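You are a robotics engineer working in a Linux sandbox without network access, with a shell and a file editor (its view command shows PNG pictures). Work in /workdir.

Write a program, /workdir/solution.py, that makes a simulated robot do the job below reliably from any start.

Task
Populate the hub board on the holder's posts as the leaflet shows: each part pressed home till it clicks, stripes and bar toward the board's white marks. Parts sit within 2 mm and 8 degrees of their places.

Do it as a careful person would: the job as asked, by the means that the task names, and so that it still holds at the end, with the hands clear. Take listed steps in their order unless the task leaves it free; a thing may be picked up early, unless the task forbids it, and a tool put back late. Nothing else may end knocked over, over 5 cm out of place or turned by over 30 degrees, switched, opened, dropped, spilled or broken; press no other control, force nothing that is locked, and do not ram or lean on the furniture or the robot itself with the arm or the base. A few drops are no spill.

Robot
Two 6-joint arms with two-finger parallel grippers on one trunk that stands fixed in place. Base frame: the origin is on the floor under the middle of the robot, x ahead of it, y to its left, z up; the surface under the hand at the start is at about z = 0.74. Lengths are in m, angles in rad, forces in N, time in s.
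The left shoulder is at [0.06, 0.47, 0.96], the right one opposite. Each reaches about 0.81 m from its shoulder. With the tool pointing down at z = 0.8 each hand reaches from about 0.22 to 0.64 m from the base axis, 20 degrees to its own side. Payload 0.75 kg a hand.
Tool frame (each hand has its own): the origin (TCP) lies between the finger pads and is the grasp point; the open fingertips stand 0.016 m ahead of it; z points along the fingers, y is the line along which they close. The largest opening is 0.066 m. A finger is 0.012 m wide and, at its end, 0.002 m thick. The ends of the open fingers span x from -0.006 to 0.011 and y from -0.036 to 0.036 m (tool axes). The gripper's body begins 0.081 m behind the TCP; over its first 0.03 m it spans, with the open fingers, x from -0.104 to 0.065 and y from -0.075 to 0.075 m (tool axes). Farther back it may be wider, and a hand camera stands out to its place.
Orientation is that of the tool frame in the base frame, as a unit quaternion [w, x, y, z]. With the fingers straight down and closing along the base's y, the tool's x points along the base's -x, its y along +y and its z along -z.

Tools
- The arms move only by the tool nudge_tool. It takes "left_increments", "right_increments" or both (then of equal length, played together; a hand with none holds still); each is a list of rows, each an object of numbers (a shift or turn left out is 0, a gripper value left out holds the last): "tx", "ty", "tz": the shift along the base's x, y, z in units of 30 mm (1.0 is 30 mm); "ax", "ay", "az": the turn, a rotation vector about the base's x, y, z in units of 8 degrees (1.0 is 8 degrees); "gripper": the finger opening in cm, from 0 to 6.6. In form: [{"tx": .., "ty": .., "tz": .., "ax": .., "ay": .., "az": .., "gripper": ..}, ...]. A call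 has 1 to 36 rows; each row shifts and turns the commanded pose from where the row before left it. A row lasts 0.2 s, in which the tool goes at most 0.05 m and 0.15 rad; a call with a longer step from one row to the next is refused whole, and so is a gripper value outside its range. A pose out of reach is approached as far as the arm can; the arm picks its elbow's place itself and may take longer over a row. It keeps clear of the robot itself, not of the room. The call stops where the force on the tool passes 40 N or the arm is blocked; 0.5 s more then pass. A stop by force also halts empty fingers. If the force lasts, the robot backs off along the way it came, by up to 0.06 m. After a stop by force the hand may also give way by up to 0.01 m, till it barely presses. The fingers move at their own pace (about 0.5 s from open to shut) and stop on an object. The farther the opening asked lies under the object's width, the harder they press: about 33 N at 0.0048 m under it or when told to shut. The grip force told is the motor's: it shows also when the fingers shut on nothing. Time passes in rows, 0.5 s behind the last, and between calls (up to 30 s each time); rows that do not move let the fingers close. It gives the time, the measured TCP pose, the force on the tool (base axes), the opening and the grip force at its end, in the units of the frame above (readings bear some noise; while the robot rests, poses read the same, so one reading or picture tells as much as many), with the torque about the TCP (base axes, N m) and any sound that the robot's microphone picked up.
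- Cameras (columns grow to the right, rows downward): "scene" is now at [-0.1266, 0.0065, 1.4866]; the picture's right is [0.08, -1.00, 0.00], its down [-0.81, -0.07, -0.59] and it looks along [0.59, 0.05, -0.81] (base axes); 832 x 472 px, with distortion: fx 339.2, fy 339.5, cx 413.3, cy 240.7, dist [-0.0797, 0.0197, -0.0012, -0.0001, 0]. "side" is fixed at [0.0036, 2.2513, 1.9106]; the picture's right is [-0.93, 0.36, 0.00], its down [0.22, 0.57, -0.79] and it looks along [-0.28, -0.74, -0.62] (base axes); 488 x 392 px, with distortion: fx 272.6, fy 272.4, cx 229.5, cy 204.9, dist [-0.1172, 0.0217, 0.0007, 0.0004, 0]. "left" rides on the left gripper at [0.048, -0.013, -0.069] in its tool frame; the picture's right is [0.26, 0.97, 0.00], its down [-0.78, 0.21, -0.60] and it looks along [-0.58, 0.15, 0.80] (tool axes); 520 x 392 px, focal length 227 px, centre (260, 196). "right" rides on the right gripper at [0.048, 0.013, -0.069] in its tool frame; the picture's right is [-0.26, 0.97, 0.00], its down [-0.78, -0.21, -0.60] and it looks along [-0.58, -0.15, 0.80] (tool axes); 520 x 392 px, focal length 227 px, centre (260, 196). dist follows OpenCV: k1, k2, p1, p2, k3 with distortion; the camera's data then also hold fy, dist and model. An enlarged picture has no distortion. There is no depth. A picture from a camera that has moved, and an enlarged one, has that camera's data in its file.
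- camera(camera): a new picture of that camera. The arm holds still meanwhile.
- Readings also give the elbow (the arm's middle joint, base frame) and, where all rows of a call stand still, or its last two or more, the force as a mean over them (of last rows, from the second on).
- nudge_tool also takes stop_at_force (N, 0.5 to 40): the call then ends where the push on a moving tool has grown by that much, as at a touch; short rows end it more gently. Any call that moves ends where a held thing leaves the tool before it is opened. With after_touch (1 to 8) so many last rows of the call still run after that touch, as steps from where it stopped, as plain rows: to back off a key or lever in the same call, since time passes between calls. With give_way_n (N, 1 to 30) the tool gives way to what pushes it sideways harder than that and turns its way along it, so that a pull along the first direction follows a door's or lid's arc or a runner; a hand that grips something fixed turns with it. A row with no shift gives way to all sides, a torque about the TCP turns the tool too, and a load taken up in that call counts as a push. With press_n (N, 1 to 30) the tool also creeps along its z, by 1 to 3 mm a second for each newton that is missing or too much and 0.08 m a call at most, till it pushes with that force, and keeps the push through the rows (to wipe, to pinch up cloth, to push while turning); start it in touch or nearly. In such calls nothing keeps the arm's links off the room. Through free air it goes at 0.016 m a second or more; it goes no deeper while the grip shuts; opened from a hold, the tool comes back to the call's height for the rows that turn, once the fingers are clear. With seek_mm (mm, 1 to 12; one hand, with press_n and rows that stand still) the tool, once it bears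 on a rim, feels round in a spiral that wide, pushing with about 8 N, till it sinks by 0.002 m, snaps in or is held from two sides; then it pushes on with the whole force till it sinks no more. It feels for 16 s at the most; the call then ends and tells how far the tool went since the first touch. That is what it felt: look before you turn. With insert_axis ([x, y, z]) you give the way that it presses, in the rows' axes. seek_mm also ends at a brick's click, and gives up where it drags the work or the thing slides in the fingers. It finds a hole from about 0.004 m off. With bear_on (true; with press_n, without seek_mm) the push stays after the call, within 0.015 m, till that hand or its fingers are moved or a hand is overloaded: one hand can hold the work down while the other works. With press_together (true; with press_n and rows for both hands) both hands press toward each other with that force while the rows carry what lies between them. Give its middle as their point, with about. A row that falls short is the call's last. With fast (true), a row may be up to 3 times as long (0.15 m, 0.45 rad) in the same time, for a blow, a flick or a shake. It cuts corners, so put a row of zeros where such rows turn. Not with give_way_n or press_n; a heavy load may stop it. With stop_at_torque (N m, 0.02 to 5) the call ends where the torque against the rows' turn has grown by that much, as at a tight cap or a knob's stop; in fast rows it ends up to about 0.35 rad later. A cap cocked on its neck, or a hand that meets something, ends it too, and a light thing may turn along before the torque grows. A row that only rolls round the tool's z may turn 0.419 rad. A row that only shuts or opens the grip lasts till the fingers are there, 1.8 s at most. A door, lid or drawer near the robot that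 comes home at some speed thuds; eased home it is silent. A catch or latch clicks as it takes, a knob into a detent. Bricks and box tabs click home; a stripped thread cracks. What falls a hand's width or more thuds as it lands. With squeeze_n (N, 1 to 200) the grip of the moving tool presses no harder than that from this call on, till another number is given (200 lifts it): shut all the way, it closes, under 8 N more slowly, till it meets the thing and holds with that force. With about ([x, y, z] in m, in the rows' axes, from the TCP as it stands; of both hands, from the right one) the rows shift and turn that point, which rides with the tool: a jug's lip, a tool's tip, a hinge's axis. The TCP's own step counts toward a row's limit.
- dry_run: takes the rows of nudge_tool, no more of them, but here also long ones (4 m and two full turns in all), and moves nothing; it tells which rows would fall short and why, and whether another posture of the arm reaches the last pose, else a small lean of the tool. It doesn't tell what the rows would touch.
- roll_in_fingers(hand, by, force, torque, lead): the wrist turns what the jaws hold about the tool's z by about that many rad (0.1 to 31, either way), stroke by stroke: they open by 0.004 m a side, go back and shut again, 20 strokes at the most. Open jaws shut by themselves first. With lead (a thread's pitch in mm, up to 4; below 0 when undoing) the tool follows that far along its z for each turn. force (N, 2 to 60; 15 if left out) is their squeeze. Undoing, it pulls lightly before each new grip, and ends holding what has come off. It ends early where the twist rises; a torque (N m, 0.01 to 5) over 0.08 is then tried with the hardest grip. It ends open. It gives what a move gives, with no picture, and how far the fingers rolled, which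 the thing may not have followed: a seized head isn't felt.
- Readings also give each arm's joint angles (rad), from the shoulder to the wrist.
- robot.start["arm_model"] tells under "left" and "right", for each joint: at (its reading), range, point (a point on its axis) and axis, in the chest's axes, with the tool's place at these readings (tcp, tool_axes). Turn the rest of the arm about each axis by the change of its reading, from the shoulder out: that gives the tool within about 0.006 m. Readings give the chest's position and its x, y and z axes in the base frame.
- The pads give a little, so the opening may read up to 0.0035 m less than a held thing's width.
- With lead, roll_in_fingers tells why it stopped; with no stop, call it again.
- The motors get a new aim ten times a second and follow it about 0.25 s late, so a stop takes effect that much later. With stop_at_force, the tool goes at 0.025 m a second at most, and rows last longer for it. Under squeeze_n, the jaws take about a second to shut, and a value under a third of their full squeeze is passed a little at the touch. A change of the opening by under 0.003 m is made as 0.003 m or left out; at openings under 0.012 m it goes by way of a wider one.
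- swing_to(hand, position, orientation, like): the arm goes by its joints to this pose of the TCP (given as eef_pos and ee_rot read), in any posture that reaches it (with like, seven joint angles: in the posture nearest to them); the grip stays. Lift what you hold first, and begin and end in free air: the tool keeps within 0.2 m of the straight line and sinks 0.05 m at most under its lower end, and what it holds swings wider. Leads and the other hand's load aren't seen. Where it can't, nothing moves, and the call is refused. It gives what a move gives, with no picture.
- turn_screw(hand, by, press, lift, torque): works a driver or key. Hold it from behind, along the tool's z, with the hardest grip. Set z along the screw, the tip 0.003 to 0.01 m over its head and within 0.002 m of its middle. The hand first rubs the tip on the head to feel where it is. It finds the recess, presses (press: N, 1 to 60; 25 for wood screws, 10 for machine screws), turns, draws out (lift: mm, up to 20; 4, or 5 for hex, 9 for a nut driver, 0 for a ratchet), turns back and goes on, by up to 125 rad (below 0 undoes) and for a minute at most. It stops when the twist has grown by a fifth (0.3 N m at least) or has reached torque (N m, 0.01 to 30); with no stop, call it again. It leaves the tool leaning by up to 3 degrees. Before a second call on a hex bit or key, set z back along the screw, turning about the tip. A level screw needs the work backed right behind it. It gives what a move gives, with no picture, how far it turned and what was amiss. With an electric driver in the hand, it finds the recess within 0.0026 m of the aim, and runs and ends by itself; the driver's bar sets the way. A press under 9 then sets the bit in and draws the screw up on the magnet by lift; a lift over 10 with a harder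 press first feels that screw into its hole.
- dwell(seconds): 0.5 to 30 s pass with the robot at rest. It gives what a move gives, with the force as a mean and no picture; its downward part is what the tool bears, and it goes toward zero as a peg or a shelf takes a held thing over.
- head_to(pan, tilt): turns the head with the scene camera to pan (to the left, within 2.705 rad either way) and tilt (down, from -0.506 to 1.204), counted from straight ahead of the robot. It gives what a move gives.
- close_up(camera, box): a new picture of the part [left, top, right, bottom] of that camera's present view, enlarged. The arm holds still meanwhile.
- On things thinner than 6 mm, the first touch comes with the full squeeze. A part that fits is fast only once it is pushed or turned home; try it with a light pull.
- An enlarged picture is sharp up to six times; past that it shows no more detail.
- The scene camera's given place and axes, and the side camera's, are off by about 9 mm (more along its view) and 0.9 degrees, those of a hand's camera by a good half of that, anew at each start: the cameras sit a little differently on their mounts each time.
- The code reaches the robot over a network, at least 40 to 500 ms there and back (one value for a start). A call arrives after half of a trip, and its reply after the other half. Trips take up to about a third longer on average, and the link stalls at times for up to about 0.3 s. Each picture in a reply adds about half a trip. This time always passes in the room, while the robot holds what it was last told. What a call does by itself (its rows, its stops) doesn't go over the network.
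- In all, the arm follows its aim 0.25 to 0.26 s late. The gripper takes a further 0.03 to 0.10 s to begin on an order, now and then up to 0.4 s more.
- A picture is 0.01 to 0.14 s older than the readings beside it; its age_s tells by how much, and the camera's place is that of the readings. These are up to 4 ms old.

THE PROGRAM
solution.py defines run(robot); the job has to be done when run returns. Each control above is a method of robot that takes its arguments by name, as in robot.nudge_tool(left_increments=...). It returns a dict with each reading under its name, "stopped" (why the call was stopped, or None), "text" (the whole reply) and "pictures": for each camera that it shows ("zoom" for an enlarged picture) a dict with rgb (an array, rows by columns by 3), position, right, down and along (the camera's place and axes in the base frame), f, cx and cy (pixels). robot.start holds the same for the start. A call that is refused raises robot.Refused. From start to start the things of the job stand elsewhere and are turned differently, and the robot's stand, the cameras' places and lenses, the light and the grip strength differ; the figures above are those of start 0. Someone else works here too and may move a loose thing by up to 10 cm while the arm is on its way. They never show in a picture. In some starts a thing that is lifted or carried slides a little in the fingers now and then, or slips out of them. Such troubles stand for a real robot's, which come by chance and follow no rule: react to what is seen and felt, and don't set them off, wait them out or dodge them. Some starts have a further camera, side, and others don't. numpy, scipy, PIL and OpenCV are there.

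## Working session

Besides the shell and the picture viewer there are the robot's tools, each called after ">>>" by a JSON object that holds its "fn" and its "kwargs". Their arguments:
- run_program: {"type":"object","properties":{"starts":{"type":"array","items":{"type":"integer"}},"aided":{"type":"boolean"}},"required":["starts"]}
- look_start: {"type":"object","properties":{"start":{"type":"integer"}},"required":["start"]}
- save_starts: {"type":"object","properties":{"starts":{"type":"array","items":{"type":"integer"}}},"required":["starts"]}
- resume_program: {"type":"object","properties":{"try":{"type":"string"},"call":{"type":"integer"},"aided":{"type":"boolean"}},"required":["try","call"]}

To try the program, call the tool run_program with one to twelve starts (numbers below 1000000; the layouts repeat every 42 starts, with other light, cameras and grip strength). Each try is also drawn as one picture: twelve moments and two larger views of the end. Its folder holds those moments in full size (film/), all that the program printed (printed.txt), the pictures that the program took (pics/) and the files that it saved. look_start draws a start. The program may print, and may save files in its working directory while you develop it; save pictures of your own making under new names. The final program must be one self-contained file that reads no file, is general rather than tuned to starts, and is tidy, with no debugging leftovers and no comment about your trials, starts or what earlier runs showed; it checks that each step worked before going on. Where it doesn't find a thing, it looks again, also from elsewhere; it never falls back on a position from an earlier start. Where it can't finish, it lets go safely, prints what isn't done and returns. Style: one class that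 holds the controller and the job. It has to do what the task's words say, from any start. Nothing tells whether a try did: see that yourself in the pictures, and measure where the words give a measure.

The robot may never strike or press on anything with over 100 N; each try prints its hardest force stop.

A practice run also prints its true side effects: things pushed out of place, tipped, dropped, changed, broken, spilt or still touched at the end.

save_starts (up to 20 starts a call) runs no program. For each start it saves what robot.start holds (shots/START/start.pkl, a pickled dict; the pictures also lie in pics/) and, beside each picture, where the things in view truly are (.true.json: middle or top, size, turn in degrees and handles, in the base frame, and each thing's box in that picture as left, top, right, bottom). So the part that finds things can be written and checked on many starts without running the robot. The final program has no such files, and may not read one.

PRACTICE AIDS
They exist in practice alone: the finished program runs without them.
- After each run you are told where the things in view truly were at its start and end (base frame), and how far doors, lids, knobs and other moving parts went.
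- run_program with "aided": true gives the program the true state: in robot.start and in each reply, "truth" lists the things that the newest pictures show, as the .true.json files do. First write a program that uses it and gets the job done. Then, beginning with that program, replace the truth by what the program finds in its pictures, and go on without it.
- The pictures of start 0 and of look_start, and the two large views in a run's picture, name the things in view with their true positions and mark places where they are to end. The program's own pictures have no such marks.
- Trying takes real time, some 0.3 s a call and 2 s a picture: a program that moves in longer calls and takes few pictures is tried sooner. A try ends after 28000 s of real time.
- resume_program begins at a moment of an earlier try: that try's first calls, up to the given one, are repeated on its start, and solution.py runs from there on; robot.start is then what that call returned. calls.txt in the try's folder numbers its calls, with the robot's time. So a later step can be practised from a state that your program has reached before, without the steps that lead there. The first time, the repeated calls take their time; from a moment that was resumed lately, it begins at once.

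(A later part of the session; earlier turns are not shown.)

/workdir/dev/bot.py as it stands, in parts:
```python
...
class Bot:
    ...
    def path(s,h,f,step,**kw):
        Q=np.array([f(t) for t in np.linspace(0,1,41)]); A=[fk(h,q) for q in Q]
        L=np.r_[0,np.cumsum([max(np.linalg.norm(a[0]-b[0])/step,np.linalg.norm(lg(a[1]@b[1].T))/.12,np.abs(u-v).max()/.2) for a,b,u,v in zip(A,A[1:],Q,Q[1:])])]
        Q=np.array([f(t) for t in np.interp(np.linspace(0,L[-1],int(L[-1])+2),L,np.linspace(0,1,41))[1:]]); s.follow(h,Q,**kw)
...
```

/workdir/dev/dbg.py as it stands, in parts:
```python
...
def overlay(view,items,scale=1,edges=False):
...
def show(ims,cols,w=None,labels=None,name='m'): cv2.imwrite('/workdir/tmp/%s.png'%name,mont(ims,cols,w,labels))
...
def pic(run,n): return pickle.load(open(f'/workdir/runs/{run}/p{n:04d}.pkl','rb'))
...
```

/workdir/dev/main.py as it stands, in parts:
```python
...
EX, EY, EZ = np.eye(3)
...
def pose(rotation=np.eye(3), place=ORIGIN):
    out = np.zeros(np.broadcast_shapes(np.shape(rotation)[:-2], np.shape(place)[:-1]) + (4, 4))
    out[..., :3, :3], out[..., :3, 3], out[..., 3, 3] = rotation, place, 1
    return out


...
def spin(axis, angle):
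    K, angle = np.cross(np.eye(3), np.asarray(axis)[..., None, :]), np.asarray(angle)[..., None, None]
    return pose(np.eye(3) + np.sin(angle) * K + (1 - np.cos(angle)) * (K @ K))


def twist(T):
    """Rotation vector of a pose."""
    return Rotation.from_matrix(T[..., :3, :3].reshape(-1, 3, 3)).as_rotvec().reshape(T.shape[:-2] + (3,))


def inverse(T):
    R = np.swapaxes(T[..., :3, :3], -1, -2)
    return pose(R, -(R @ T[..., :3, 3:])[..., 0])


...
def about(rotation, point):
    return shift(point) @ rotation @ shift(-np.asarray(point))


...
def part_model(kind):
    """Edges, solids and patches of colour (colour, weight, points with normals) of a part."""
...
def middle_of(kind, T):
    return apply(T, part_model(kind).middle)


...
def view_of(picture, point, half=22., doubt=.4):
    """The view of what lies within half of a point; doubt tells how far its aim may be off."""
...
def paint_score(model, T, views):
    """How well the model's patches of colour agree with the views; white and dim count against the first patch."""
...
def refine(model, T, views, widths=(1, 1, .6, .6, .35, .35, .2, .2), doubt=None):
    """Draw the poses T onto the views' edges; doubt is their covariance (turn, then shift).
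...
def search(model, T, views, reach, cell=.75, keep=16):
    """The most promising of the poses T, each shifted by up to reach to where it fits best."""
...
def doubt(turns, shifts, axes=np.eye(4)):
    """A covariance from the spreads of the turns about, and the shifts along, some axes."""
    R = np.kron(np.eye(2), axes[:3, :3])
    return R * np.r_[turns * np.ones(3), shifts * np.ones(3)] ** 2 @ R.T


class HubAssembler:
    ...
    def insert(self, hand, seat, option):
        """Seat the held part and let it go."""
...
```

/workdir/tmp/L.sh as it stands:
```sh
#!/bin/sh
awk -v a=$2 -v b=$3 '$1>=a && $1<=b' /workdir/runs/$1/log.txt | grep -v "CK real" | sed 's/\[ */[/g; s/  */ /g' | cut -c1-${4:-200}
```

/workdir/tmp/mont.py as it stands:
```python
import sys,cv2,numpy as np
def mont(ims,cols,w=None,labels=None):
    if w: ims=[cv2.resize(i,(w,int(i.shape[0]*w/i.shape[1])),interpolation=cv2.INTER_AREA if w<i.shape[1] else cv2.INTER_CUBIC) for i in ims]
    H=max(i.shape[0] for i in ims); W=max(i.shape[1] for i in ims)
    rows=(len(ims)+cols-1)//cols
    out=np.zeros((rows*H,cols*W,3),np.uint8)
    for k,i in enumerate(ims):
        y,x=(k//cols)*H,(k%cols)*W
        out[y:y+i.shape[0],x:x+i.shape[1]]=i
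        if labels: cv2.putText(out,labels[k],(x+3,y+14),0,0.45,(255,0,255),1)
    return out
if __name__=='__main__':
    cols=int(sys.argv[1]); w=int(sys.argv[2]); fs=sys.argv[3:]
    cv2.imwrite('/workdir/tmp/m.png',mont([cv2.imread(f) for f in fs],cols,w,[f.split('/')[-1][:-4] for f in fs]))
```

```bash
cd /workdir; tmp/L.sh 046_start151 100 2000 170 | grep -v "settle" | head -120
```

```text
102 t264 examine [391. -208. 754.] None jack:18/0.29 large_cap:17/0.24 host:3/0.29
106 t271 examine [328. -215. 744.] coil [331.6 -211.6 745. ] [0.67 0.74 -0. ] beside 0.08 coil:74/0.71 coil:74/0.71 large_cap:20/0.29
109 t278 examine [321. -256. 744.] fuse [324.2 -254.7 742. ] [-0. 1. 0.] beside 0.02 fuse:45/0.65 fuse:44/0.65 crystal:7/0.35
113 t289 examine [534. -292. 744.] small_cap [535.6 -287.8 743.7] [1. -0. -0.] beside 0.06 small_cap:57/0.78 small_cap:57/0.79 large_cap:11/0.37
117 t300 examine [552. -111. 754.] host [549.6 -107. 755.5] [0. 1. -0.] beside 0.01 host:68/0.73 host:68/0.73 large_cap:26/0.38
121 t308 examine [619. -33. 754.] crystal [615.8 -31.8 752. ] [-0. -1. -0.] beside 0.05 crystal:38/0.72 crystal:38/0.72 large_cap:11/0.26
125 t318 examine [682. 135. 744.] small_cap [683.2 133.1 743.7] [0.99 -0.16 0. ] beside 0.05 small_cap:56/0.72 small_cap:54/0.71 crystal:8/0.35
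129 t330 examine [488. 113. 754.] large_cap [490.9 114.7 755.9] [0.88 0.47 0. ] beside 0.02 large_cap:92/0.78 large_cap:92/0.78 host:11/0.34
133 t342 examine [488. 175. 754.] small_cap [488.9 173. 753.7] [0.98 0.17 0. ] beside 0.03 small_cap:54/0.67 small_cap:53/0.67 large_cap:21/0.36
137 t352 examine [494. -242. 744.] usb [494.3 -251.8 743.1] [-0. 1. -0.] beside 0.02 usb:77/0.78 usb:77/0.79 host:16/0.37
137 t352 surveyed 0 -> 18 {}
137 t352 SURVEY ()
144 t375 examine [365. -159. 754.] chip [365.9 -161. 754.8] [-0. 0. 1.] beside 0.01 chip:121/0.77 chip:121/0.77 large_cap:22/0.38
147 t384 examine [407. -165. 762.] usb [407.5 -160. 762.6] [-0. 0. 1.] beside 0.01 usb:39/0.70 usb:39/0.70 large_cap:26/0.40
147 t384 surveyed 18 -> 18 {}
149 t399 board ('[567.6 139.1 765.6] h-90', array([0., 0.]))
151 t402 holder [521.1 -10.3 753. ] h-90 0.8940593846651101
153 t410 last fit 0.67
158 t420 closed gap 17.8 for 18.2 err [-0.51 1.54 -0.14] [0. -0. -0.]
165 t436 board ('[523.1 -12.4 779.4] h-87', array([0. , 0.01]))
169 t444 board ('[521.1 -10.7 779.6] h-90', array([0., -0.]))
182 t472 board ('[521.5 -10.8 768.6] h-90', array([-0., 0.]))
183 t472 holder [521.3 -10.7 753. ] h-90 0.9050263608405514
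183 t472 SURVEY ()
185 t481 surveyed 18 -> 18 {}
185 t481 SURVEY ()
186 t481 surveyed 18 -> 18 {}
186 t481 STAGE ('chip', 0, 40) {}
186 t481 SURVEY ()
187 t481 surveyed 18 -> 18 {}
187 t481 PICK right chip [366. -161. 755.] cost 5.9 own 2.0 tilt 50 hz -0.64 w 22 9.0 bite [13.87 0.05]
189 t492 last fit 0.83
196 t507 closed gap 20.6 for 22.0 err [-0.3 -0.79 0.33] [0. -0. -0.]
198 t509 hold r chip True views 1 share 0.76 len 227 d [3.55 0.01 1.2 ] rot [0.01 0.24 -0.02] mid [13.56 0.04 16.07] gap 20.6 bite [0. 0.]
198 t509 PUT right
208 t540 examine [372. 23. 755.] chip [374. 23.8 754.8] [-0. -0. 1.] beside 0.01 chip:100/0.78 chip:98/0.77
208 t540 SURVEY ()
210 t547 surveyed 18 -> 18 {}
210 t547 PICK right chip [374. 24. 755.] cost 6.3 own 2.3 tilt 50 hz -0.64 w 22 9.0 bite [13.87 0.05]
212 t553 last fit 0.83
218 t565 closed gap 20.6 for 22.0 err [-2.21 0.7 0.19] [-0. -0. -0.]
220 t568 hold r chip True views 1 share 0.74 len 228 d [2.41 0.24 0.79] rot [-0.01 0.24 -0.01] mid [14.19 0.26 15.65] gap 20.6 bite [0. 0.]
220 t568 PUT right
230 t601 examine [388. 31. 755.] chip [390.8 32.1 752.9] [-0. -0. 1.] beside 0.05 chip:110/0.77 chip:85/0.66
230 t601 SURVEY ()
232 t608 surveyed 18 -> 18 {}
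232 t608 PICK right chip [391. 32. 753.] cost 6.0 own 2.1 tilt 50 hz -0.64 w 22 9.0 bite [13.87 0.05]
234 t614 last fit 0.74
243 t633 closed gap 21.3 for 22.0 err [0.03 0.62 -0.58] [-0. -0. 0.]
246 t637 hold r chip True views 1 share 0.73 len 226 d [2.2 0.03 -0.45] rot [-0. 0.22 0. ] mid [11.1 0.02 14.67] gap 21.0 bite [9.52 0.32]
246 t637 PUT right
257 t672 examine [388. 31. 755.] chip [389.2 31. 752. ] [-0. -0. 1.] beside 0.08 chip:85/0.75 chip:70/0.75
257 t672 SURVEY ()
259 t678 surveyed 18 -> 18 {}
259 t678 PICK right chip [389. 31. 752.] cost 5.9 own 2.0 tilt 50 hz -0.64 w 22 9.0 bite [13.87 0.05]
261 t684 last fit 0.66
265 t692 closed gap 21.7 for 22.0 err [-0.34 0.11 -0.14] [-0. -0.01 0. ]
268 t696 hold r chip True views 1 share 0.74 len 227 d [3.08 0.12 -2.42] rot [-0.01 0.22 0.01] mid [12.32 0.08 12.21] gap 21.0 bite [10.36 2.4 ]
268 t696 PUT right
277 t727 examine [372. 23. 755.] chip [372.9 24.1 754.8] [-0. -0. 1.] beside 0.01 chip:123/0.80 chip:122/0.78
277 t727 SURVEY ()
279 t734 surveyed 18 -> 18 {}
279 t734 PICK right chip [373. 24. 755.] cost 6.0 own 2.1 tilt 50 hz -0.64 w 22 9.0 bite [13.87 0.05]
281 t739 last fit 0.83
289 t757 closed gap 20.6 for 22.0 err [-0.63 0.24 0.72] [0. 0. -0.01]
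291 t759 hold r chip True views 1 share 0.73 len 228 d [3.33 0.25 1.14] rot [-0.01 0.24 -0.01] mid [13.65 0.28 15.61] gap 20.6 bite [0. 0.]
291 t759 PUT right
300 t789 examine [388. 31. 755.] chip [390.4 31. 752.4] [-0. -0. 1.] beside 0.07 chip:106/0.76 chip:106/0.76
300 t789 SURVEY ()
302 t795 surveyed 18 -> 18 {}
302 t795 PICK right chip [390. 31. 752.] cost 6.0 own 2.1 tilt 50 hz -0.64 w 22 9.0 bite [13.87 0.05]
304 t801 last fit 0.69
309 t811 closed gap 21.7 for 22.0 err [-1.59 0.68 0.12] [0. -0.01 -0. ]
312 t815 hold r chip True views 1 share 0.75 len 228 d [3.66 -0.06 -0.97] rot [-0.01 0.24 0. ] mid [14.21 -0.08 13.46] gap 21.0 bite [0. 2.79]
312 t815 PUT right
321 t846 examine [372. 23. 755.] chip [372.2 23. 752.5] [-0. -0. 1.] beside 0.05 chip:71/0.75 chip:70/0.75
321 t846 SURVEY ()
323 t852 surveyed 18 -> 18 {}
323 t852 PICK right chip [372. 23. 753.] cost 7.0 own 3.1 tilt 50 hz -0.64 w 22 9.0 bite [9.02 0.85]
325 t858 last fit 0.73
332 t874 closed gap 21.3 for 22.0 err [0.14 -0.33 0.05] [-0. -0. -0.]
335 t878 hold r chip True views 1 share 0.75 len 227 d [2.57 0.06 -0.47] rot [-0.01 0.22 0. ] mid [11.36 0.06 15.18] gap 21.0 bite [5.41 0.59]
335 t878 PUT right
344 t907 examine [388. 31. 755.] chip [388.8 31.9 752. ] [-0. -0. 1.] beside 0.10 chip:78/0.78 chip:71/0.77
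344 t907 SURVEY ()
346 t914 surveyed 18 -> 18 {}
346 t914 PICK right chip [389. 32. 752.] cost 5.9 own 2.0 tilt 50 hz -0.64 w 22 9.0 bite [13.87 0.05]
348 t920 last fit 0.67
354 t933 closed gap 21.3 for 22.0 err [-0.73 1.14 -0.01] [-0.01 -0. -0.01]
357 t936 hold r chip True views 1 share 0.72 len 226 d [3.43 0.02 -1.57] rot [-0.01 0.23 -0.01] mid [13.05 -0.01 12.93] gap 20.6 bite [2.79 2.41]
357 t936 PUT right
366 t969 examine [421. 111. 763.] chip [420.1 112.5 762.6] [0. -0. 1.] beside 0.05 chip:96/0.76 chip:96/0.76
366 t969 SURVEY ()
369 t982 surveyed 18 -> 18 {}
369 t982 PICK right chip [420. 113. 763.] cost 6.0 own 2.1 tilt 50 hz -0.64 w 22 9.0 bite [13.87 0.05]
371 t988 last fit 0.73
378 t1002 closed gap 20.6 for 22.0 err [-0.4 -0.32 -0.46] [0. 0.01 -0. ]
380 t1004 hold r chip True views 1 share 0.74 len 231 d [3.35 0.06 1. ] rot [-0. 0.25 -0. ] mid [13.44 0.08 16.68] gap 20.6 bite [0. 0.]
380 t1004 PUT right
390 t1038 examine [405. 111. 763.] chip [405.4 112. 762.6] [0. -0. 1.] beside 0.05 chip:94/0.78 chip:93/0.78
390 t1038 SURVEY ()
393 t1052 surveyed 18 -> 18 {}
393 t1052 PICK right chip [405. 112. 763.] cost 6.0 own 2.1 tilt 50 hz -0.64 w 22 9.0 bite [13.87 0.05]
395 t1058 last fit 0.76
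401 t1069 closed gap 20.6 for 22.0 err [-1.22 -1.07 -0.46] [0. -0. -0.01]
403 t1071 hold r chip True views 1 share 0.75 len 226 d [1.48 0.14 0.72] rot [-0. 0.23 -0.01] mid [12.3 0.17 16.28] gap 20.6 bite [0.55 0. ]
403 t1071 PUT right
412 t1104 examine [380. -73. 755.] chip [380.5 -74.7 754.8] [-0. 0. 1.] beside 0.01 chip:112/0.79 chip:111/0.79
412 t1104 SURVEY ()
414 t1110 surveyed 18 -> 18 {}
414 t1110 PICK right chip [380. -75. 755.] cost 5.9 own 2.0 tilt 50 hz -0.64 w 22 9.0 bite [13.87 0.05]
416 t1115 last fit 0.82
422 t1126 closed gap 20.6 for 22.0 err [-0.74 0.61 0.84] [0. 0. -0.]
424 t1129 hold r chip True views 1 share 0.73 len 235 d [3.52 0.06 1.44] rot [0. 0.24 -0. ] mid [14.04 0.07 15.86] gap 20.6 bite [0. 0.]
424 t1129 PUT right
434 t1164 examine [388. -57. 755.] chip [388.6 -57.2 753.4] [-0.02 0.07 1. ] beside 0.01 chip:108/0.78 chip:98/0.68
434 t1164 SURVEY ()
436 t1171 surveyed 18 -> 18 {}
436 t1171 PICK right chip [389. -57. 753.] cost 6.1 own 2.2 tilt 54 hz -0.64 w 22 9.0 bite [13.87 0.05]
438 t1177 last fit 0.77
```

```bash
cd /workdir; cat tmp/v3.py tmp/w1.py; python3 tmp/w1.py 046_start151 186 260 chip | head -30; python3 tmp/v3.py 046_start151:198 046_start151:220 046_start151:246 046_start151:268
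```

```text
import sys; sys.path.insert(0,'/workdir/dev')
from dbg import *
ims=[];labs=[]
for a in sys.argv[1:]:
    r,n=a.split(':'); f=glob.glob(f'/workdir/runs/{r}/f{int(n):04d}_hold.jpg')+glob.glob(f'/workdir/runs/{r}/f{int(n):04d}_*.jpg'); im=cv2.imread(f[0]); ims.append(im[im.shape[0]//2:]); labs.append(a[9:])
show(ims,2,None,labs)
import sys; sys.path.insert(0,'/workdir/dev')
from dbg import *
run,a,b=sys.argv[1],int(sys.argv[2]),int(sys.argv[3]); last={}
for p in pics(run,a,b):
    for t in (p.truth['things'] if isinstance(p.truth,dict) else p.truth or []):
        if any(k in t['name'] for k in sys.argv[4:]):
            k=(tuple(int(round(1e3*x)) for x in t['centre']),t.get('yaw'),t.get('tilt')); o=last.get(t['name'])
            if o is None or norm(np.subtract(k[0],o[0]))>2.5 or abs(k[1]-o[1])>1.5 or k[2]!=o[2]: print(p.n,t['name'][:5],*k,end=' | '); last[t['name']]=k
print()
186 chip  (367, -156, 756) -81.0 0 | 198 chip  (369, -158, 798) -81.0 1 | 206 chip  (373, 28, 756) -49.0 0 | 220 chip  (374, 29, 795) -49.0 1 | 228 chip  (390, 36, 756) -57.0 0 | 246 chip  (391, 35, 792) -57.0 0 | 255 chip  (389, 35, 756) -64.0 0 | 
```

View /workdir/tmp/m.png

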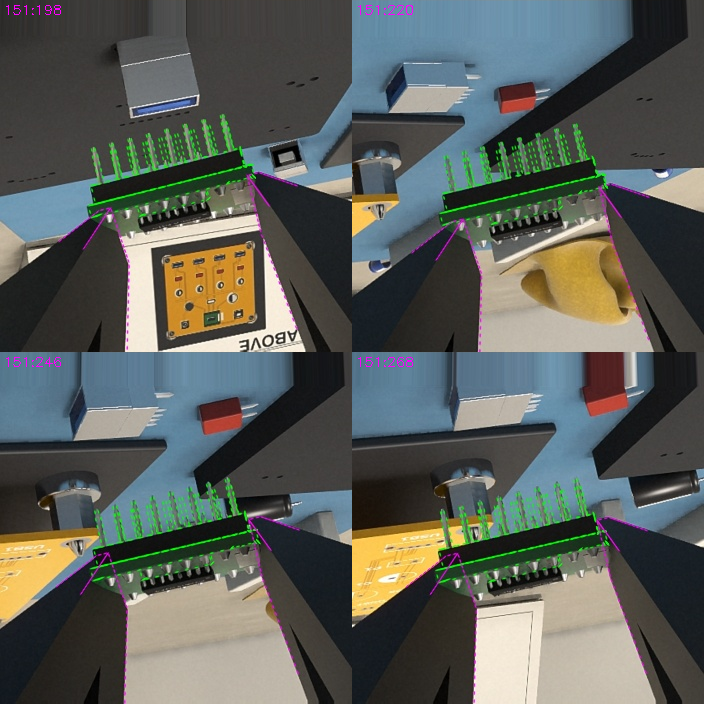

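```bash
cd /workdir; cat src/c_vision.py | sed -n 1,260p
```

```text
# ---------------------------------------------------------------- pictures
# A picture has rgb, a camera matrix K and the camera's pose. A view is a piece of it, seen square on
# and scaled to mm at a point of interest, with its edge elements.

def project(picture, points):
    p = apply(inverse(picture.camera), points) @ picture.K.T
    return p[..., :2] / p[..., 2:]


def on_plane(picture, pixels, height):
    rays = np.c_[pixels, np.ones(len(pixels))] @ (picture.camera[:3, :3] @ np.linalg.inv(picture.K)).T
    return picture.camera[:3, 3] + rays * (height - picture.camera[2, 3]) / rays[:, 2:]


def warp(picture, matrix, size, rgb=None):
    """The picture resampled by a map from new to old pixels, and where it has content."""
    rgb = picture.rgb.astype(np.float32) if rgb is None else rgb
    image = cv2.warpPerspective(rgb, matrix, size, flags=cv2.INTER_CUBIC | cv2.WARP_INVERSE_MAP,
                                borderMode=cv2.BORDER_REPLICATE)
    inside = cv2.warpPerspective(np.ones(rgb.shape[:2], np.uint8), matrix, size,
                                 flags=cv2.INTER_NEAREST | cv2.WARP_INVERSE_MAP)
    return np.clip(image, 0, 255), cv2.erode(inside, np.ones((7, 7)))


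def from_above(picture, plane, size):
    """A map of the picture on a plane, one pixel to the mm, with the plane's origin in its middle."""
    T = inverse(picture.camera) @ plane @ shift(np.r_[-np.array(size) / 2, 0])
    return warp(picture, picture.K @ T[:3, [0, 1, 3]], size)


def colour_match(rgb, colour):
    """From 1 where pixels have this colour to -1 where they do not."""
    r, g, b = np.moveaxis(rgb, -1, 0)
    total = r + g + b + 30
    value = {'red': lambda: np.minimum((r - g) / total - .17, .1 - (g - b) / total) / .04,
             'copper': lambda: np.minimum((r - g) / total - .12, (g - b) / total - .05) / .04,
             'blue': lambda: ((b - g) / total - .22) / .06,
             'mat': lambda: ((b - r) / total - .07) / .04,
             'yellow': lambda: np.minimum((g - b) / total - .15, (r - g) / total + .03) / .04,
             'green': lambda: ((g - np.maximum(r, b)) / total - .04) / .04,
             'black': lambda: np.log(330 / total) / .3}[colour]()
    return np.clip(value, -1, 1)


def view_of(picture, point, half=22., doubt=.4):
    """The view of what lies within half of a point; doubt tells how far its aim may be off."""
    centre, n = picture.camera[:3, 3], 352
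    camera, distance, pitch = frame(point - centre, picture.camera[:3, 0], centre), norm(point - centre), 2 * half / n
    K = np.array([[distance / pitch, 0, n / 2 - .5], [0, distance / pitch, n / 2 - .5], [0, 0, 1]])
    density, rgb = picture.K[0, 0] / K[0, 0], picture.rgb.astype(np.float32)
    if density > 1.2:
        rgb = cv2.GaussianBlur(rgb, (0, 0), .45 * density)
    image, inside = warp(picture, picture.K @ (inverse(picture.camera) @ camera)[:3, :3] @ np.linalg.inv(K), (n, n), rgb)
    blur = max(1., 1 / density)
    smooth = cv2.GaussianBlur(np.sqrt(image + 8), (0, 0), .9 * blur)
    gx, gy = (cv2.Sobel(smooth, -1, a, 1 - a) / 8 for a in (1, 0))
    xx, yy, xy = (gx * gx).sum(2), (gy * gy).sum(2), (gx * gy).sum(2)
    slope = np.sqrt(np.hypot(xx - yy, 2 * xy))
    row, column = np.nonzero((slope > .03 / blur) & (inside > 0))
    normal = direction(.5 * np.arctan2(2 * xy, xx - yy)[row, column])[:, :2]
    far_before, before, peak, after, far_after = (
        map_coordinates(slope, [row + o * normal[:, 1], column + o * normal[:, 0]], order=1)
        for o in (-3.5 * blur, -1, 0, 1, 3.5 * blur))
    sharp = (peak - np.minimum(far_before, far_after)) * blur
    keep = (peak > before) & (peak >= after) & (sharp > max(.05, 3 * np.median(slope) * blur)) & (sharp > .45 * peak * blur)
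    offset = (before - after) / (2 * (before + after - 2 * peak) - 1e-9)
    points = (np.c_[column, row] + offset[:, None] * normal - n / 2 + .5) * pitch
    return Record(camera=camera, distance=distance, half=half, pitch=pitch, image=image.astype(np.uint8), inside=inside,
                  points=np.vstack([points[keep], (999, 999)]), normals=np.vstack([normal[keep], (1, 0)]),
                  strength=np.r_[np.sqrt(np.minimum(sharp[keep] / .25, 1)), 0], trees={}, doubt=doubt,
                  screens=placed(inverse(camera), picture.screens))


def sample(view, layer, uv):
    index = np.clip(((uv + view.half) / view.pitch).astype(int), 0, len(layer) - 1)
    return layer[index[..., 1], index[..., 0]]


def in_view(view, points):
    seen = apply(inverse(view.camera), points)
    return seen[..., :2] / seen[..., 2:] * view.distance


def within(corners, points, margin):
    """Whether points of a plane lie in the hull of some corners, widened by a margin."""
    sides = ConvexHull(corners).equations
    return (points @ sides[:, :2].T + sides[:, 2]).max(1) < margin


def busyness(view, points):
    """The length of the edges round each point, as far as they do not all run the same way."""
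    weight = np.exp(-cdist(in_view(view, points), view.points, 'sqeuclidean') / 72) * view.strength * view.pitch
    return weight.sum(1) - np.abs(weight @ (view.normals @ [1, 1j]) ** 2)


def in_sight(view, uv):
    return (np.abs(uv).max(-1) < view.half) * sample(view, view.inside, uv)


def nearest_edge(view, uv, normals, scale):
    """Distance to, and index of, the view's nearest edge element of like direction."""
    def key(p, n):
        return np.concatenate([p, scale * (n[..., :1] ** 2 - n[..., 1:] ** 2), 2 * scale * n[..., :1] * n[..., 1:]], -1)
    if scale not in view.trees:
        view.trees[scale] = cKDTree(key(view.points, view.normals))
    distance, index = view.trees[scale].query(key(uv, normals), distance_upper_bound=2 * scale)
    return np.minimum(distance, 99), np.minimum(index, len(view.points) - 1)


def behind_solids(solids, points, rays):
    """Whether the rays from these points run into one of a model's solids."""
    hidden, skin = np.zeros(points.shape[:-1], bool), .12
    rays = np.where(np.abs(rays) < 1e-6, 1e-6, rays)
    for x, y, bottom, top, a, b in solids:
        p = points - np.float32([x, y, (bottom + top) / 2])
        halves = {2: (top - bottom) / 2, 0: a, 1: b} if b else {2: (top - bottom) / 2}
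        spans = [(-p[..., i] / rays[..., i], (half - skin) / np.abs(rays[..., i])) for i, half in halves.items()]
        if not b:
            flat = (rays[..., :2] ** 2).sum(-1)
            middle = -(p * rays)[..., :2].sum(-1) / flat
            square = middle ** 2 - ((p[..., :2] ** 2).sum(-1) - (a - skin) ** 2) / flat
            spans.append((middle, np.sign(square) * np.sqrt(np.abs(square))))
        hidden |= np.min([m + w for m, w in spans], 0) > np.maximum(np.max([m - w for m, w in spans], 0), 0)
    return hidden


def behind_screens(screens, eye, points, skin=.25):
    """Whether points are hidden from an eye by a convex screen such as a finger."""
    rays = (points - eye).astype(np.float32)
    hidden = np.zeros(rays.shape[:-1], bool)
    for normals, offsets in screens:
        slope = rays @ normals.T.astype(np.float32)
        cut = (offsets - skin - eye @ normals.T).astype(np.float32) / np.where(np.abs(slope) < 1e-6, 1e-6, slope)
        hidden |= np.minimum(np.where(slope > 0, cut, 9).min(-1), .994) > np.where(slope < 0, cut, 0).max(-1)
    return hidden


def draw(model, T, view):
    """Places, normals, visible weights and camera coordinates of a model's edges at the poses T."""
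    edges, local = model.edges, (inverse(view.camera) @ T).astype(np.float32)
    rays = inverse(local)[:, None, :3, 3].astype(np.float32) - edges[:, :3]
    points = edges[:, :3] + edges[:, 6:7] * unit(np.cross(edges[:, 3:6], rays))
    seen = points @ local[:, :3, :3].transpose(0, 2, 1) + local[:, None, :3, 3]
    tangent = edges[:, 3:6] @ local[:, :3, :3].transpose(0, 2, 1)
    uv = seen[..., :2] / seen[..., 2:]
    along = tangent[..., :2] - uv * tangent[..., 2:]
    hidden = behind_solids(model.solids, points, rays) | behind_screens(view.screens, ORIGIN, seen)
    weight = edges[:, 7] * norm(along) * ~hidden
    facing = (unit(edges[model.plain:, :3] * [1, 1, 0]) * unit(rays[:, model.plain:])).sum(-1)
    weight[:, model.plain:] *= np.clip(3 * facing - .6, 0, 1)
    return uv * view.distance, unit(along)[..., ::-1] * [-1, 1], weight, seen


def paint_score(model, T, views):
    """How well the model's patches of colour agree with the views; white and dim count against the first patch."""
    score = np.zeros(len(T))
    for view in views:
        local, base = inverse(view.camera) @ T, None
        for colour, weight, patch in model.paint:
            seen, normals = apply(local, patch[:, :3]), patch[:, 3:] @ local[:, :3, :3].transpose(0, 2, 1)
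            uv = seen[..., :2] / seen[..., 2:] * view.distance
            facing = np.maximum(-(normals * unit(seen)).sum(-1) - .2, 0)
            facing = facing * in_sight(view, uv) * ~behind_screens(view.screens, ORIGIN, seen, -.4)
            rgb = sample(view, view.image, uv).astype(float)
            level = np.log(rgb.min(-1) + 10)
            if base is None:
                match, base = colour_match(rgb, colour), ((facing * level).sum(1) + 1.2) / (facing.sum(1) + .3)
            else:
                match = np.clip((level - base[:, None] - .45) / .3, -1, 1)
                match = match if colour == 'white' else -2 * np.maximum(match, 0)
            score += weight * (facing * match).sum(1) / np.maximum(facing.sum(1), .15 * len(patch))
    return score


def refine(model, T, views, widths=(1, 1, .6, .6, .35, .35, .2, .2), doubt=None):
    """Draw the poses T onto the views' edges; doubt is their covariance (turn, then shift).

    The results come best first, each with its score and the share of its edges that were found.
    """
    start, T, n = T, T.copy(), 6 + 2 * len(views)
    prior = np.diag(np.r_[np.zeros(6), np.repeat([(.15 / view.doubt) ** 2 for view in views], 2)])
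    prior = np.tile(prior, (len(T), 1, 1))
    if doubt is not None:
        prior[:, :6, :6] = .15 ** 2 * np.linalg.inv(doubt)
    state = np.zeros((len(T), n))
    for width in np.multiply(widths, max(views[0].pitch / .15, 1)):
        middle = apply(T, model.middle)
        state[:, :6] = np.c_[twist(T @ inverse(start)), middle - apply(start, model.middle)]
        A, b = prior + np.diag([20.] * 3 + [.5] * (n - 3)), -(prior @ state[..., None])[..., 0]
        found = total = 0
        for i, view in enumerate(views):
            uv, normals, weight, seen = draw(model, T, view)
            uv = uv + state[:, None, 6 + 2 * i:8 + 2 * i]
            weight = weight * in_sight(view, uv)
            distance, index, use = np.full(weight.shape, 99.), np.zeros(weight.shape, int), weight > 0
            distance[use], index[use] = nearest_edge(view, uv[use], normals[use], max(1.5 * width, .4))
            pull = np.exp(-.5 * (distance / width) ** 2) * view.strength[index] * weight
            across = np.concatenate([normals, -(normals * uv).sum(-1, keepdims=True) / view.distance], -1)
            across = across * view.distance / seen[..., 2:] @ view.camera[:3, :3].T
            J = np.zeros(weight.shape + (n,))
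            J[..., :3], J[..., 3:6] = np.cross(apply(view.camera, seen) - middle[:, None], across), across
            J[..., 6 + 2 * i:8 + 2 * i] = normals
            A += (J * pull[..., None]).transpose(0, 2, 1) @ J
            b += np.einsum('hn,hnj->hj', pull * ((view.points[index] - uv) * normals).sum(-1), J)
            found, total = found + pull.sum(1), total + weight.sum(1)
        step = np.linalg.solve(A, b[..., None])[..., 0]
        T, state = shift(step[:, 3:6]) @ about(turn(step[:, :3]), middle) @ T, state + step
    score = found - .25 * total + paint_score(model, T, views) - 20 * np.einsum('hi,hij,hj->h', state, prior, state)
    return [Record(pose=T[i], score=score[i], share=found[i] / (total[i] + 1e-6), length=total[i])
            for i in np.argsort(-score)]


def search(model, T, views, reach, cell=.75, keep=16):
    """The most promising of the poses T, each shifted by up to reach to where it fits best."""
    k = int(np.ceil(reach / cell))
    steps = np.stack(grid(*[np.arange(-k, k + 1)] * 3), -1)
    steps = steps[norm(steps) <= k]
    scores = -.1 * norm(steps).astype(np.float32)
    for view in views:
        n = int(2 * view.half / cell)
        uv = np.stack(np.meshgrid(*[(np.arange(n) + .5) * cell - view.half] * 2), -1)
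        shape, turns = (8, n, n, 2), direction(np.arange(8) * np.pi / 8)[:, None, None, :2]
        distance, index = nearest_edge(view, np.broadcast_to(uv, shape), np.broadcast_to(turns, shape), cell * 4 / 3)
        field = (np.exp(-.5 * (distance / cell) ** 2) * view.strength[index] - .3) * in_sight(view, uv)
        field = np.pad(field.astype(np.float32), ((0, 0), (k, k), (k, k)))
        windows = np.lib.stride_tricks.sliding_window_view(field, (2 * k + 1,) * 2, (1, 2)).reshape(8 * n * n, -1)
        uv, normals, weight, _ = draw(model, T, view)
        i, j = np.nonzero(weight * (np.abs(uv).max(-1) < view.half))
        x, y = np.clip(((uv[i, j] + view.half) / cell).astype(int), 0, n - 1).T
        way = np.round(np.arctan2(normals[i, j, 1], normals[i, j, 0]) * 8 / np.pi).astype(int) % 8
        template = sparse.csr_matrix((weight[i, j].astype(np.float32), (i, (way * n + y) * n + x)), (len(T), 8 * n * n))
        x, y = np.round(steps @ view.camera[:3, :2]).astype(int).T + k
        scores = scores + (template @ windows)[:, y * (2 * k + 1) + x]
    T = shift(steps[scores.argmax(1)] * cell) @ T
    chosen = []
    for i in np.argsort(-scores.max(1) - paint_score(model, T, views))[:40 * keep]:
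        if len(chosen) < keep and all(np.sum(T[i, :3, :3] * T[j, :3, :3]) < 2.92 for j in chosen):
            chosen.append(i)
    return T[chosen]


def register(view, model, T, reach):
    """The shift of a view, across its line of sight, by which a model shows in it; and the edge length found."""
    uv, normals, weight, _ = (a[0] for a in draw(model, T[None], view))
    use = weight * in_sight(view, uv) > 0
    uv, normals, weight = uv[use], normals[use], weight[use]
    cell = max(.25, reach / 7)
    steps = np.stack(grid(*[np.arange(-reach, reach + .01, cell)] * 2), -1)[:, None]
    distance, index = nearest_edge(view, uv + steps, np.broadcast_to(normals, (len(steps),) + uv.shape), 2 * cell)
    offset = steps[np.argmax(np.exp(-.5 * (distance / cell) ** 2) * view.strength[index] @ weight), 0]
    for width in (cell, cell / 2, cell / 2, .15 + cell / 9, .1 + cell / 9):
        distance, index = nearest_edge(view, uv + offset, normals, max(2 * width, .4))
        pull = np.exp(-.5 * (distance / width) ** 2) * view.strength[index] * weight
        error = ((view.points[index] - uv - offset) * normals).sum(1)
        offset = offset + np.linalg.solve(normals.T * pull @ normals + .2 * np.eye(2), normals.T @ (pull * error))
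    return view.camera[:3, :2] @ offset, np.linalg.eigvalsh(normals.T * pull @ normals)[0]
```

```bash
cd /workdir; grep -n "def chip_model" -A40 src/b_kit.py; grep -n "CHIP\|'chip'" src/b_kit.py; ls runs/046_start151/ | grep -E "p01(9|8)|ck_01(8|9)"
```

```text
14:HEADER_SIZE, HEADER_OFFSET, CHIP_SEAT = (21.4, 3., 8.5), 7.62, (0, 40)
41:PIN_LENGTH, FINE_LENGTH, CHIP_PIN_LENGTH, CHIP_SPACER = 4.35, 3.5, 5.5, 2.5
44:STEPS = [[('chip', *CHIP_SEAT), ('crystal', 0, 16)],
54:    return CHIP_PIN_LENGTH if kind == 'chip' else PIN_LENGTH
60:    return shift([u, v, HEADER_SIZE[2] if kind == 'chip' else 0])
140:    edges = [pin_edges(part.pins, part.hole[0], pin_length(kind), {'chip': .4, 'coil': 2.5}.get(kind, 1.5))]
144:    if kind == 'chip':
145:        card, feet = (width, depth, height - CHIP_SPACER), [s * HEADER_OFFSET * EY for s in (-1, 1)]
146:        blocks = [(card, CHIP_SPACER * EZ), ((9.9, 3.9, 1.6), np.array([.9, 0, height]))]
147:        blocks += [((20.3, 2.54, CHIP_SPACER), foot) for foot in feet]
152:        paint = [('green', 8, faces((width - 3, depth, card[2]), CHIP_SPACER * EZ)), ('white', 25, bar), ('dim', 25, bar * [-1, 1, 1, 1, 1, 1])]
196:    feet = [np.r_[CHIP_SEAT, 0] + s * HEADER_OFFSET * EY for s in (-1, 1)]
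203:        if kind != 'chip':
251:    if kind == 'chip':
ck_0181_mount_board.pkl
ck_0183_mount_board.pkl
ck_0185_survey.pkl
ck_0186_bring_near.pkl
ck_0197_advance.pkl
p0182.pkl
p0183.pkl
p0185.pkl
p0186.pkl
p0187.pkl
p0189.pkl
p0198.pkl
```

```bash
cd /workdir; sed -n 60,269p src/b_kit.py
```

```text
    return shift([u, v, HEADER_SIZE[2] if kind == 'chip' else 0])


def hole_pattern(seats):
    return np.array([(u + x, v + y, 0) for kind, u, v in seats for x, y in PARTS[kind].pins + PARTS[kind].fine])


HOLES = {name: hole_pattern([(kind, 40 * (i % 3 - 1), 42 * (1 - i // 3)) for i, kind in enumerate(kinds.split())])
         for name, kinds in FOAM_SEATS.items()}
HOLES['board on risers'] = HOLES['board'] = hole_pattern(SEATS[1:])

# ---------------------------------------------------------------- edge models
# An edge element is a row: place (3), tangent (3), radius if it is the limb of a rounded shape, weight.


def line(a, b, weight=1., limb=0., step=1.2):
    a, b = np.array(a, float), np.array(b, float)
    n = max(1, round(norm(b - a) / step))
    along = (np.arange(n) + .5) / n
    return np.c_[a + along[:, None] * (b - a), np.tile([*unit(b - a), limb, weight * norm(b - a) / n], (n, 1))]


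def limbs(a, b, radius, weight=1.):
    return np.vstack([line(a, b, weight, side * radius, 1.) for side in (-1, 1)])


def ring(radius, centre, weight=1., arc=(0, 2 * np.pi), step=1.2):
    length = radius * (arc[1] - arc[0])
    n = max(round(length / step), round(1.3 * (arc[1] - arc[0])))
    angle = arc[0] + (np.arange(n) + .5) * (arc[1] - arc[0]) / n
    return np.c_[centre + radius * direction(angle), direction(angle + np.pi / 2),
                 np.tile([0, weight * length / n], (n, 1))]


def rectangle(size, centre, weight=1., step=1.4):
    corners = [centre + np.array([i * size[0], j * size[1], 0]) / 2 for i, j in ((-1, -1), (1, -1), (1, 1), (-1, 1))]
    return np.vstack([line(corners[i - 1], corners[i], weight, step=step) for i in range(4)])


def box(size, foot=ORIGIN, weight=1., bevel=0.):
    corners = np.stack(grid((-1, 1), (-1, 1), (-1, 1)), -1) * (np.array(size) / 2 - bevel) + foot + size[2] / 2 * EZ
    ends = [(corners[i], corners[i | bit]) for i in range(8) for bit in (1, 2, 4) if not i & bit]
    return np.vstack([limbs(a, b, bevel, weight) if bevel else line(a, b, weight, step=1.4) for a, b in ends])


def pin_edges(places, radius, length, weight):
    edges = np.vstack([limbs((x, y, .4 - length), (x, y, -.3), radius, weight) for x, y in places])
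    edges[:, 6] *= np.clip((edges[:, 2] + length) / 2.2 + .25, 0, 1)
    return edges


def block(size, foot=ORIGIN):
    """An upright box as a solid: x, y, bottom, top, half width, half depth (0 for a cylinder)."""
    return foot[0], foot[1], foot[2], foot[2] + size[2], size[0] / 2, size[1] / 2


def edge_model(edges, solids=(), middle=ORIGIN, paint=(), stripe=()):
    """Edges that the solids can hide; those of a stripe, printed round the z axis, also fade toward the limb."""
    return Record(edges=np.vstack([*edges, *stripe]).astype(np.float32), plain=sum(map(len, edges)), solids=solids,
                  middle=np.array(middle, float), paint=paint)


def sleeve(radius, angles, heights):
    """Points on a cylinder, each with its normal."""
    angle, z = grid(angles, heights)
    return np.c_[radius * direction(angle) + np.outer(z, EZ), direction(angle)]


def faces(size, foot=ORIGIN):
    """Points on a box, each with its normal."""
    a, b = grid((-.6, 0, .6), (-.6, 0, .6))
    return np.vstack([np.c_[(side * n + np.outer(a, np.roll(n, 1)) + np.outer(b, np.roll(n, 2)) + EZ) * size / 2 + foot,
                            np.tile(side * n, (len(a), 1))] for n in np.eye(3) for side in (-1, 1)])


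@lru_cache(None)
def part_model(kind):
    """Edges, solids and patches of colour (colour, weight, points with normals) of a part."""
    part = PARTS[kind]
    (width, depth, height), radius = part.size, part.size[0] / 2
    edges = [pin_edges(part.pins, part.hole[0], pin_length(kind), {'chip': .4, 'coil': 2.5}.get(kind, 1.5))]
    solids, paint, stripe, circle = [block(part.size)], [], [], np.arange(12) * np.pi / 6
    if part.fine:
        edges += [pin_edges(part.fine, .31, FINE_LENGTH, 1.5), rectangle(part.size, (height - 8.8) * EZ, .3)]
    if kind == 'chip':
        card, feet = (width, depth, height - CHIP_SPACER), [s * HEADER_OFFSET * EY for s in (-1, 1)]
        blocks = [(card, CHIP_SPACER * EZ), ((9.9, 3.9, 1.6), np.array([.9, 0, height]))]
        blocks += [((20.3, 2.54, CHIP_SPACER), foot) for foot in feet]
        edges += [box(*piece, weight) for piece, weight in zip(blocks, (1, .4, .6, .6))]
        edges += [rectangle((3.2, 11.2), np.array([-9, 0, height]))]
        solids = [block(*piece) for piece in blocks]
        bar = np.array([(-9, y, height, 0, 0, 1) for y in np.linspace(-4, 4, 9)])
        paint = [('green', 8, faces((width - 3, depth, card[2]), CHIP_SPACER * EZ)), ('white', 25, bar), ('dim', 25, bar * [-1, 1, 1, 1, 1, 1])]
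    elif kind == 'crystal':
        x = (width - depth) / 2
        for r, z, weight in ((2., height, 1), (2.35, 0, 1), (2.35, .8, .5)):
            edges += [line((-x, s * r, z), (x, s * r, z), weight) for s in (-1, 1)]
            edges += [ring(r, (s * x, 0, z), weight, (-s * np.pi / 2, (2 - s) * np.pi / 2)) for s in (-1, 1)]
        edges += [limbs((s * x, 0, .8), (s * x, 0, height), 2.) for s in (-1, 1)]
        solids = [(0, 0, 0, height, x + .2, 2.)] + [(s * x, 0, 0, height, 2., 0) for s in (-1, 1)]
    elif kind == 'coil':
        flanges = ((0, 2.5), (height - 2.5, height))
        edges += [ring(radius, z * EZ) for z in np.ravel(flanges)] + [limbs(a * EZ, b * EZ, radius) for a, b in flanges]
        edges += [limbs(2.5 * EZ, (height - 2.5) * EZ, 5.65, .5)]
        solids = [(0, 0, a, b, radius, 0) for a, b in flanges] + [(0, 0, 0, height, 5.65, 0)]
        paint = [('copper', 20, sleeve(5.65, circle, (4, 6, 8, 10)))]
    elif part.round:
        half, low, high, disc = .6, 2.5 + radius / 10, height - .65, radius - .7
        chord = np.array([.18, np.sqrt(1 - .18 ** 2), 0]) * disc + height * EZ
        edges += [limbs(2.5 * EZ, (height - .5) * EZ, radius), limbs(.5 * EZ, 1.3 * EZ, radius), ring(radius - .35, .1 * EZ),
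                  ring(radius - .15, 2.3 * EZ, .5), ring(radius - .2, (height - .3) * EZ, .7),
                  ring(disc, height * EZ, 1, (1.4, 2 * np.pi - 1.4)), line(chord, chord * [1, -1, 1], 4)]
        stripe = [ring(radius, z * EZ, 1, (-half, half)) for z in (low, high)]
        stripe += [line(radius * direction(a) + low * EZ, radius * direction(a) + high * EZ, .6) for a in (-half, half)]
        solids, levels = [(0, 0, .3, height - .1, radius - .2, 0)], np.linspace(low + 1, high - 1, 5)
        paint = [(part.colour, 20, sleeve(radius, circle[2:-1], levels)),
                 ('white', 15, sleeve(radius, (-.35, 0, .35), levels)),
                 ('dim', 15, sleeve(radius, np.pi + np.array([-.35, 0, .35]), levels))]
    elif kind == 'fuse':
        edges += [box(part.size, bevel=.4)]
        solids = [block((width, depth - .5, height - .5), .25 * EZ), block((width - .5, depth, height - .5), .25 * EZ),
                  block((width - .5, depth - .5, height))]
        paint = [('red', 20, faces(part.size))]
    elif kind == 'jack':
        edges += [box(part.size), ring(3., height * EZ, .6)]
        edges += [line((x, depth / 2 + .15, 1), (x, depth / 2 + .15, height), 1.3) for x in (-1.5, 1.5)]
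        pins = np.array([(x, y, -z, 0, 0, -1) for x, y in part.pins for z in (.5, 1.2, 1.9)])
        paint = [('black', 15, faces(part.size)), ('white', 25, pins), ('dim', 8, pins[-3:] * [1, -1, 1, 1, 1, 1])]
    else:
        edges += [box(part.size)]
    return edge_model(edges, solids, (height - pin_length(kind)) / 2 * EZ, paint, stripe)


@lru_cache(None)
def board_model(filled=()):
    """The board's print and headers, with the parts that fill these seats standing in the way."""
    feet = [np.r_[CHIP_SEAT, 0] + s * HEADER_OFFSET * EY for s in (-1, 1)]
    edges = [box(HEADER_SIZE, foot, .7) for foot in feet] + [ring(4., post, .5) for post in POSTS]
    edges += [rectangle(BOARD_SIZE, ORIGIN, .2, 2.)]
    for kind, u, v in SEATS:
        part, centre = PARTS[kind], np.array([u, v, 0.])
        for size in (np.array(part.outline) + margin * len(part.outline) for margin in (-.2, .2)):
            edges += [rectangle(size, centre, .4) if len(size) == 2 else ring(size[0], centre, .4, step=1.5)]
        if kind != 'chip':
            for places, r, weight in ((part.pins, part.hole[1], 1), (part.fine, .5, .3)):
                for x, y in places:
                    edges += [ring(r, centre + (x, y, 0), 2), ring(r + .6, centre + (x, y, 0), weight)]
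    solids = [block(HEADER_SIZE, foot) for foot in feet]
    for seat in filled:
        x, y, low, high, a, b = block(PARTS[seat[0]].size, seat_pose(seat)[:3, 3] - .3 * EZ)
        solids.append((x, y, low, high, a, 0 if PARTS[seat[0]].round else b))
    return edge_model(edges, solids)


def finger_model(gap):
    edges, corners = [], ((0, 0), (1, 0), (1, 1), (0, 1))
    for side, i in product((-1, 1), range(4)):
        end = finger_point(side, gap, *corners[i], 0.)
        edges += [line(finger_point(side, gap, *corners[i - 1], 0.), end, 1.5, step=.9),
                  line(end, finger_point(side, gap, *corners[i], 16.), .7)]
    return edge_model(edges, middle=TIP)


@lru_cache(None)
def holder_model():
    thickness = HOLDER_TOP - MAT_TOP
    return edge_model([box((*HOLDER_SIZE, thickness), -thickness * EZ)], [block((*HOLDER_SIZE, thickness), -thickness * EZ)])


@lru_cache(None)
def hull_points(kind):
    """Points whose hull is the part."""
    points = [(x, y, -pin_length(kind)) for x, y in PARTS[kind].pins]
    for x, y, bottom, top, a, b in part_model(kind).solids:
        rim = np.stack(grid((-a, a), (-b, b), [0]), -1) if b else a * direction(np.arange(24) * np.pi / 12)
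        points += [*(rim + (x, y, bottom)), *(rim + (x, y, top))]
    return np.array(points)


def middle_of(kind, T):
    return apply(T, part_model(kind).middle)


def lookalikes(kind, T):
    """The poses, this one among them, in which a part's body fills about the same room."""
    size, turns = np.array(PARTS[kind].size), Rotation.create_group('O').as_matrix()
    return T @ about(pose(turns[np.abs(np.abs(turns) @ size - size).max(1) < 1.3]), size[2] / 2 * EZ)


def resting_faces(kind):
    """The directions, in a part's frame, that can point up while it rests."""
    if kind == 'chip':
        return np.array([EZ, -EZ, EY, -EY, EX, -EX])
    count = 18 if PARTS[kind].round else 4
    return np.vstack([direction(np.arange(count) * 2 * np.pi / count), -EZ, EZ])


@lru_cache(None)
def resting_attitudes(kind):
    up = resting_faces(kind)
    return (spin(EZ, np.arange(45) * 2 * np.pi / 45)[:, None] @ inverse(frame(up, np.roll(up, 1, 1) + .01))).reshape(-1, 4, 4)


def levelling(kind, T):
    """The rotation vectors that would lay a part, at each of these poses, on the nearest face."""
    up, faces = T[..., 2, :3], resting_faces(kind)
    face = faces[np.argmax(up @ faces.T, -1)]
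    if PARTS[kind].round:
        face = np.where(face[..., 2:] == 0, unit(up * [1, 1, 0]), face)
    return np.cross((T[..., :3, :3] @ face[..., None])[..., 0], EZ)
```

```bash
cd /workdir; cat > tmp/a1.py <<'E'
import sys; sys.path.insert(0,'/workdir/dev')
from dbg import *
run=sys.argv[1]; ims=[]
for n in map(int,sys.argv[2:]):
    p=pic(run,n); T,gap,part=p.tools[p.hand]
    v=view_of(p,p.point,25,.1); m=part_model(part.kind)
    spread=doubt([.06,.2,.06],[1.5,.4,1.5],T)
    for a in np.arange(-.32,.4,.08):
        h=about(spin(EY,a),middle_of(part.kind,part.hold))@part.hold
        S=search(m,(T@h)[None],[v],4,keep=1)
        f=refine(m,S,[v],doubt=spread)[0]; H=inverse(T)@f.pose
        print(n,'%.2f'%a,'score %.1f share %.2f len %.0f paint %.1f'%(f.score,f.share,f.length,paint_score(m,f.pose[None],[v])[0]),twist(H@inverse(part.hold)),middle_of(part.kind,H)-middle_of(part.kind,part.hold))
        if abs(a)<.01 or abs(a-.24)<.01: ims.append(overlay(v,[(m,f.pose)],2)[100:500])
    ims.append(cv2.resize(v.image[...,::-1],None,fx=2,fy=2,interpolation=cv2.INTER_CUBIC)[100:500])
show(ims,2)
E
python3 tmp/a1.py 046_start151 198
```

```text
198 -0.32 score 60.9 share 0.47 len 161 paint 26.9 [ 0.06 -0.27  0.  ] [-0.53 -0.35 -1.96]
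198 -0.24 score 6.3 share 0.45 len 158 paint -25.5 [-0.01 -0.2  -0.02] [ 1.04  0.08 -0.34]
198 -0.16 score 55.4 share 0.61 len 154 paint 1.4 [ 0.04 -0.13 -0.  ] [ 0.7  -0.18 -1.13]
198 -0.08 score 56.6 share 0.62 len 151 paint 1.4 [ 0.03 -0.06 -0.01] [ 1.17 -0.11 -0.66]
198 0.00 score 76.4 share 0.71 len 156 paint 7.0 [ 0.01  0.   -0.01] [ 1.74 -0.06 -0.26]
198 0.08 score 75.2 share 0.69 len 156 paint 6.8 [ 0.    0.02 -0.02] [ 1.94  0.1  -0.38]
198 0.16 score 71.3 share 0.64 len 165 paint 7.0 [ 0.02  0.15 -0.02] [2.84 0.01 0.64]
198 0.24 score 121.8 share 0.75 len 228 paint 7.0 [ 0.01  0.24 -0.02] [3.63 0.09 1.02]
198 0.32 score 119.9 share 0.74 len 231 paint 7.1 [ 0.01  0.24 -0.02] [3.41 0.01 1.47]
```

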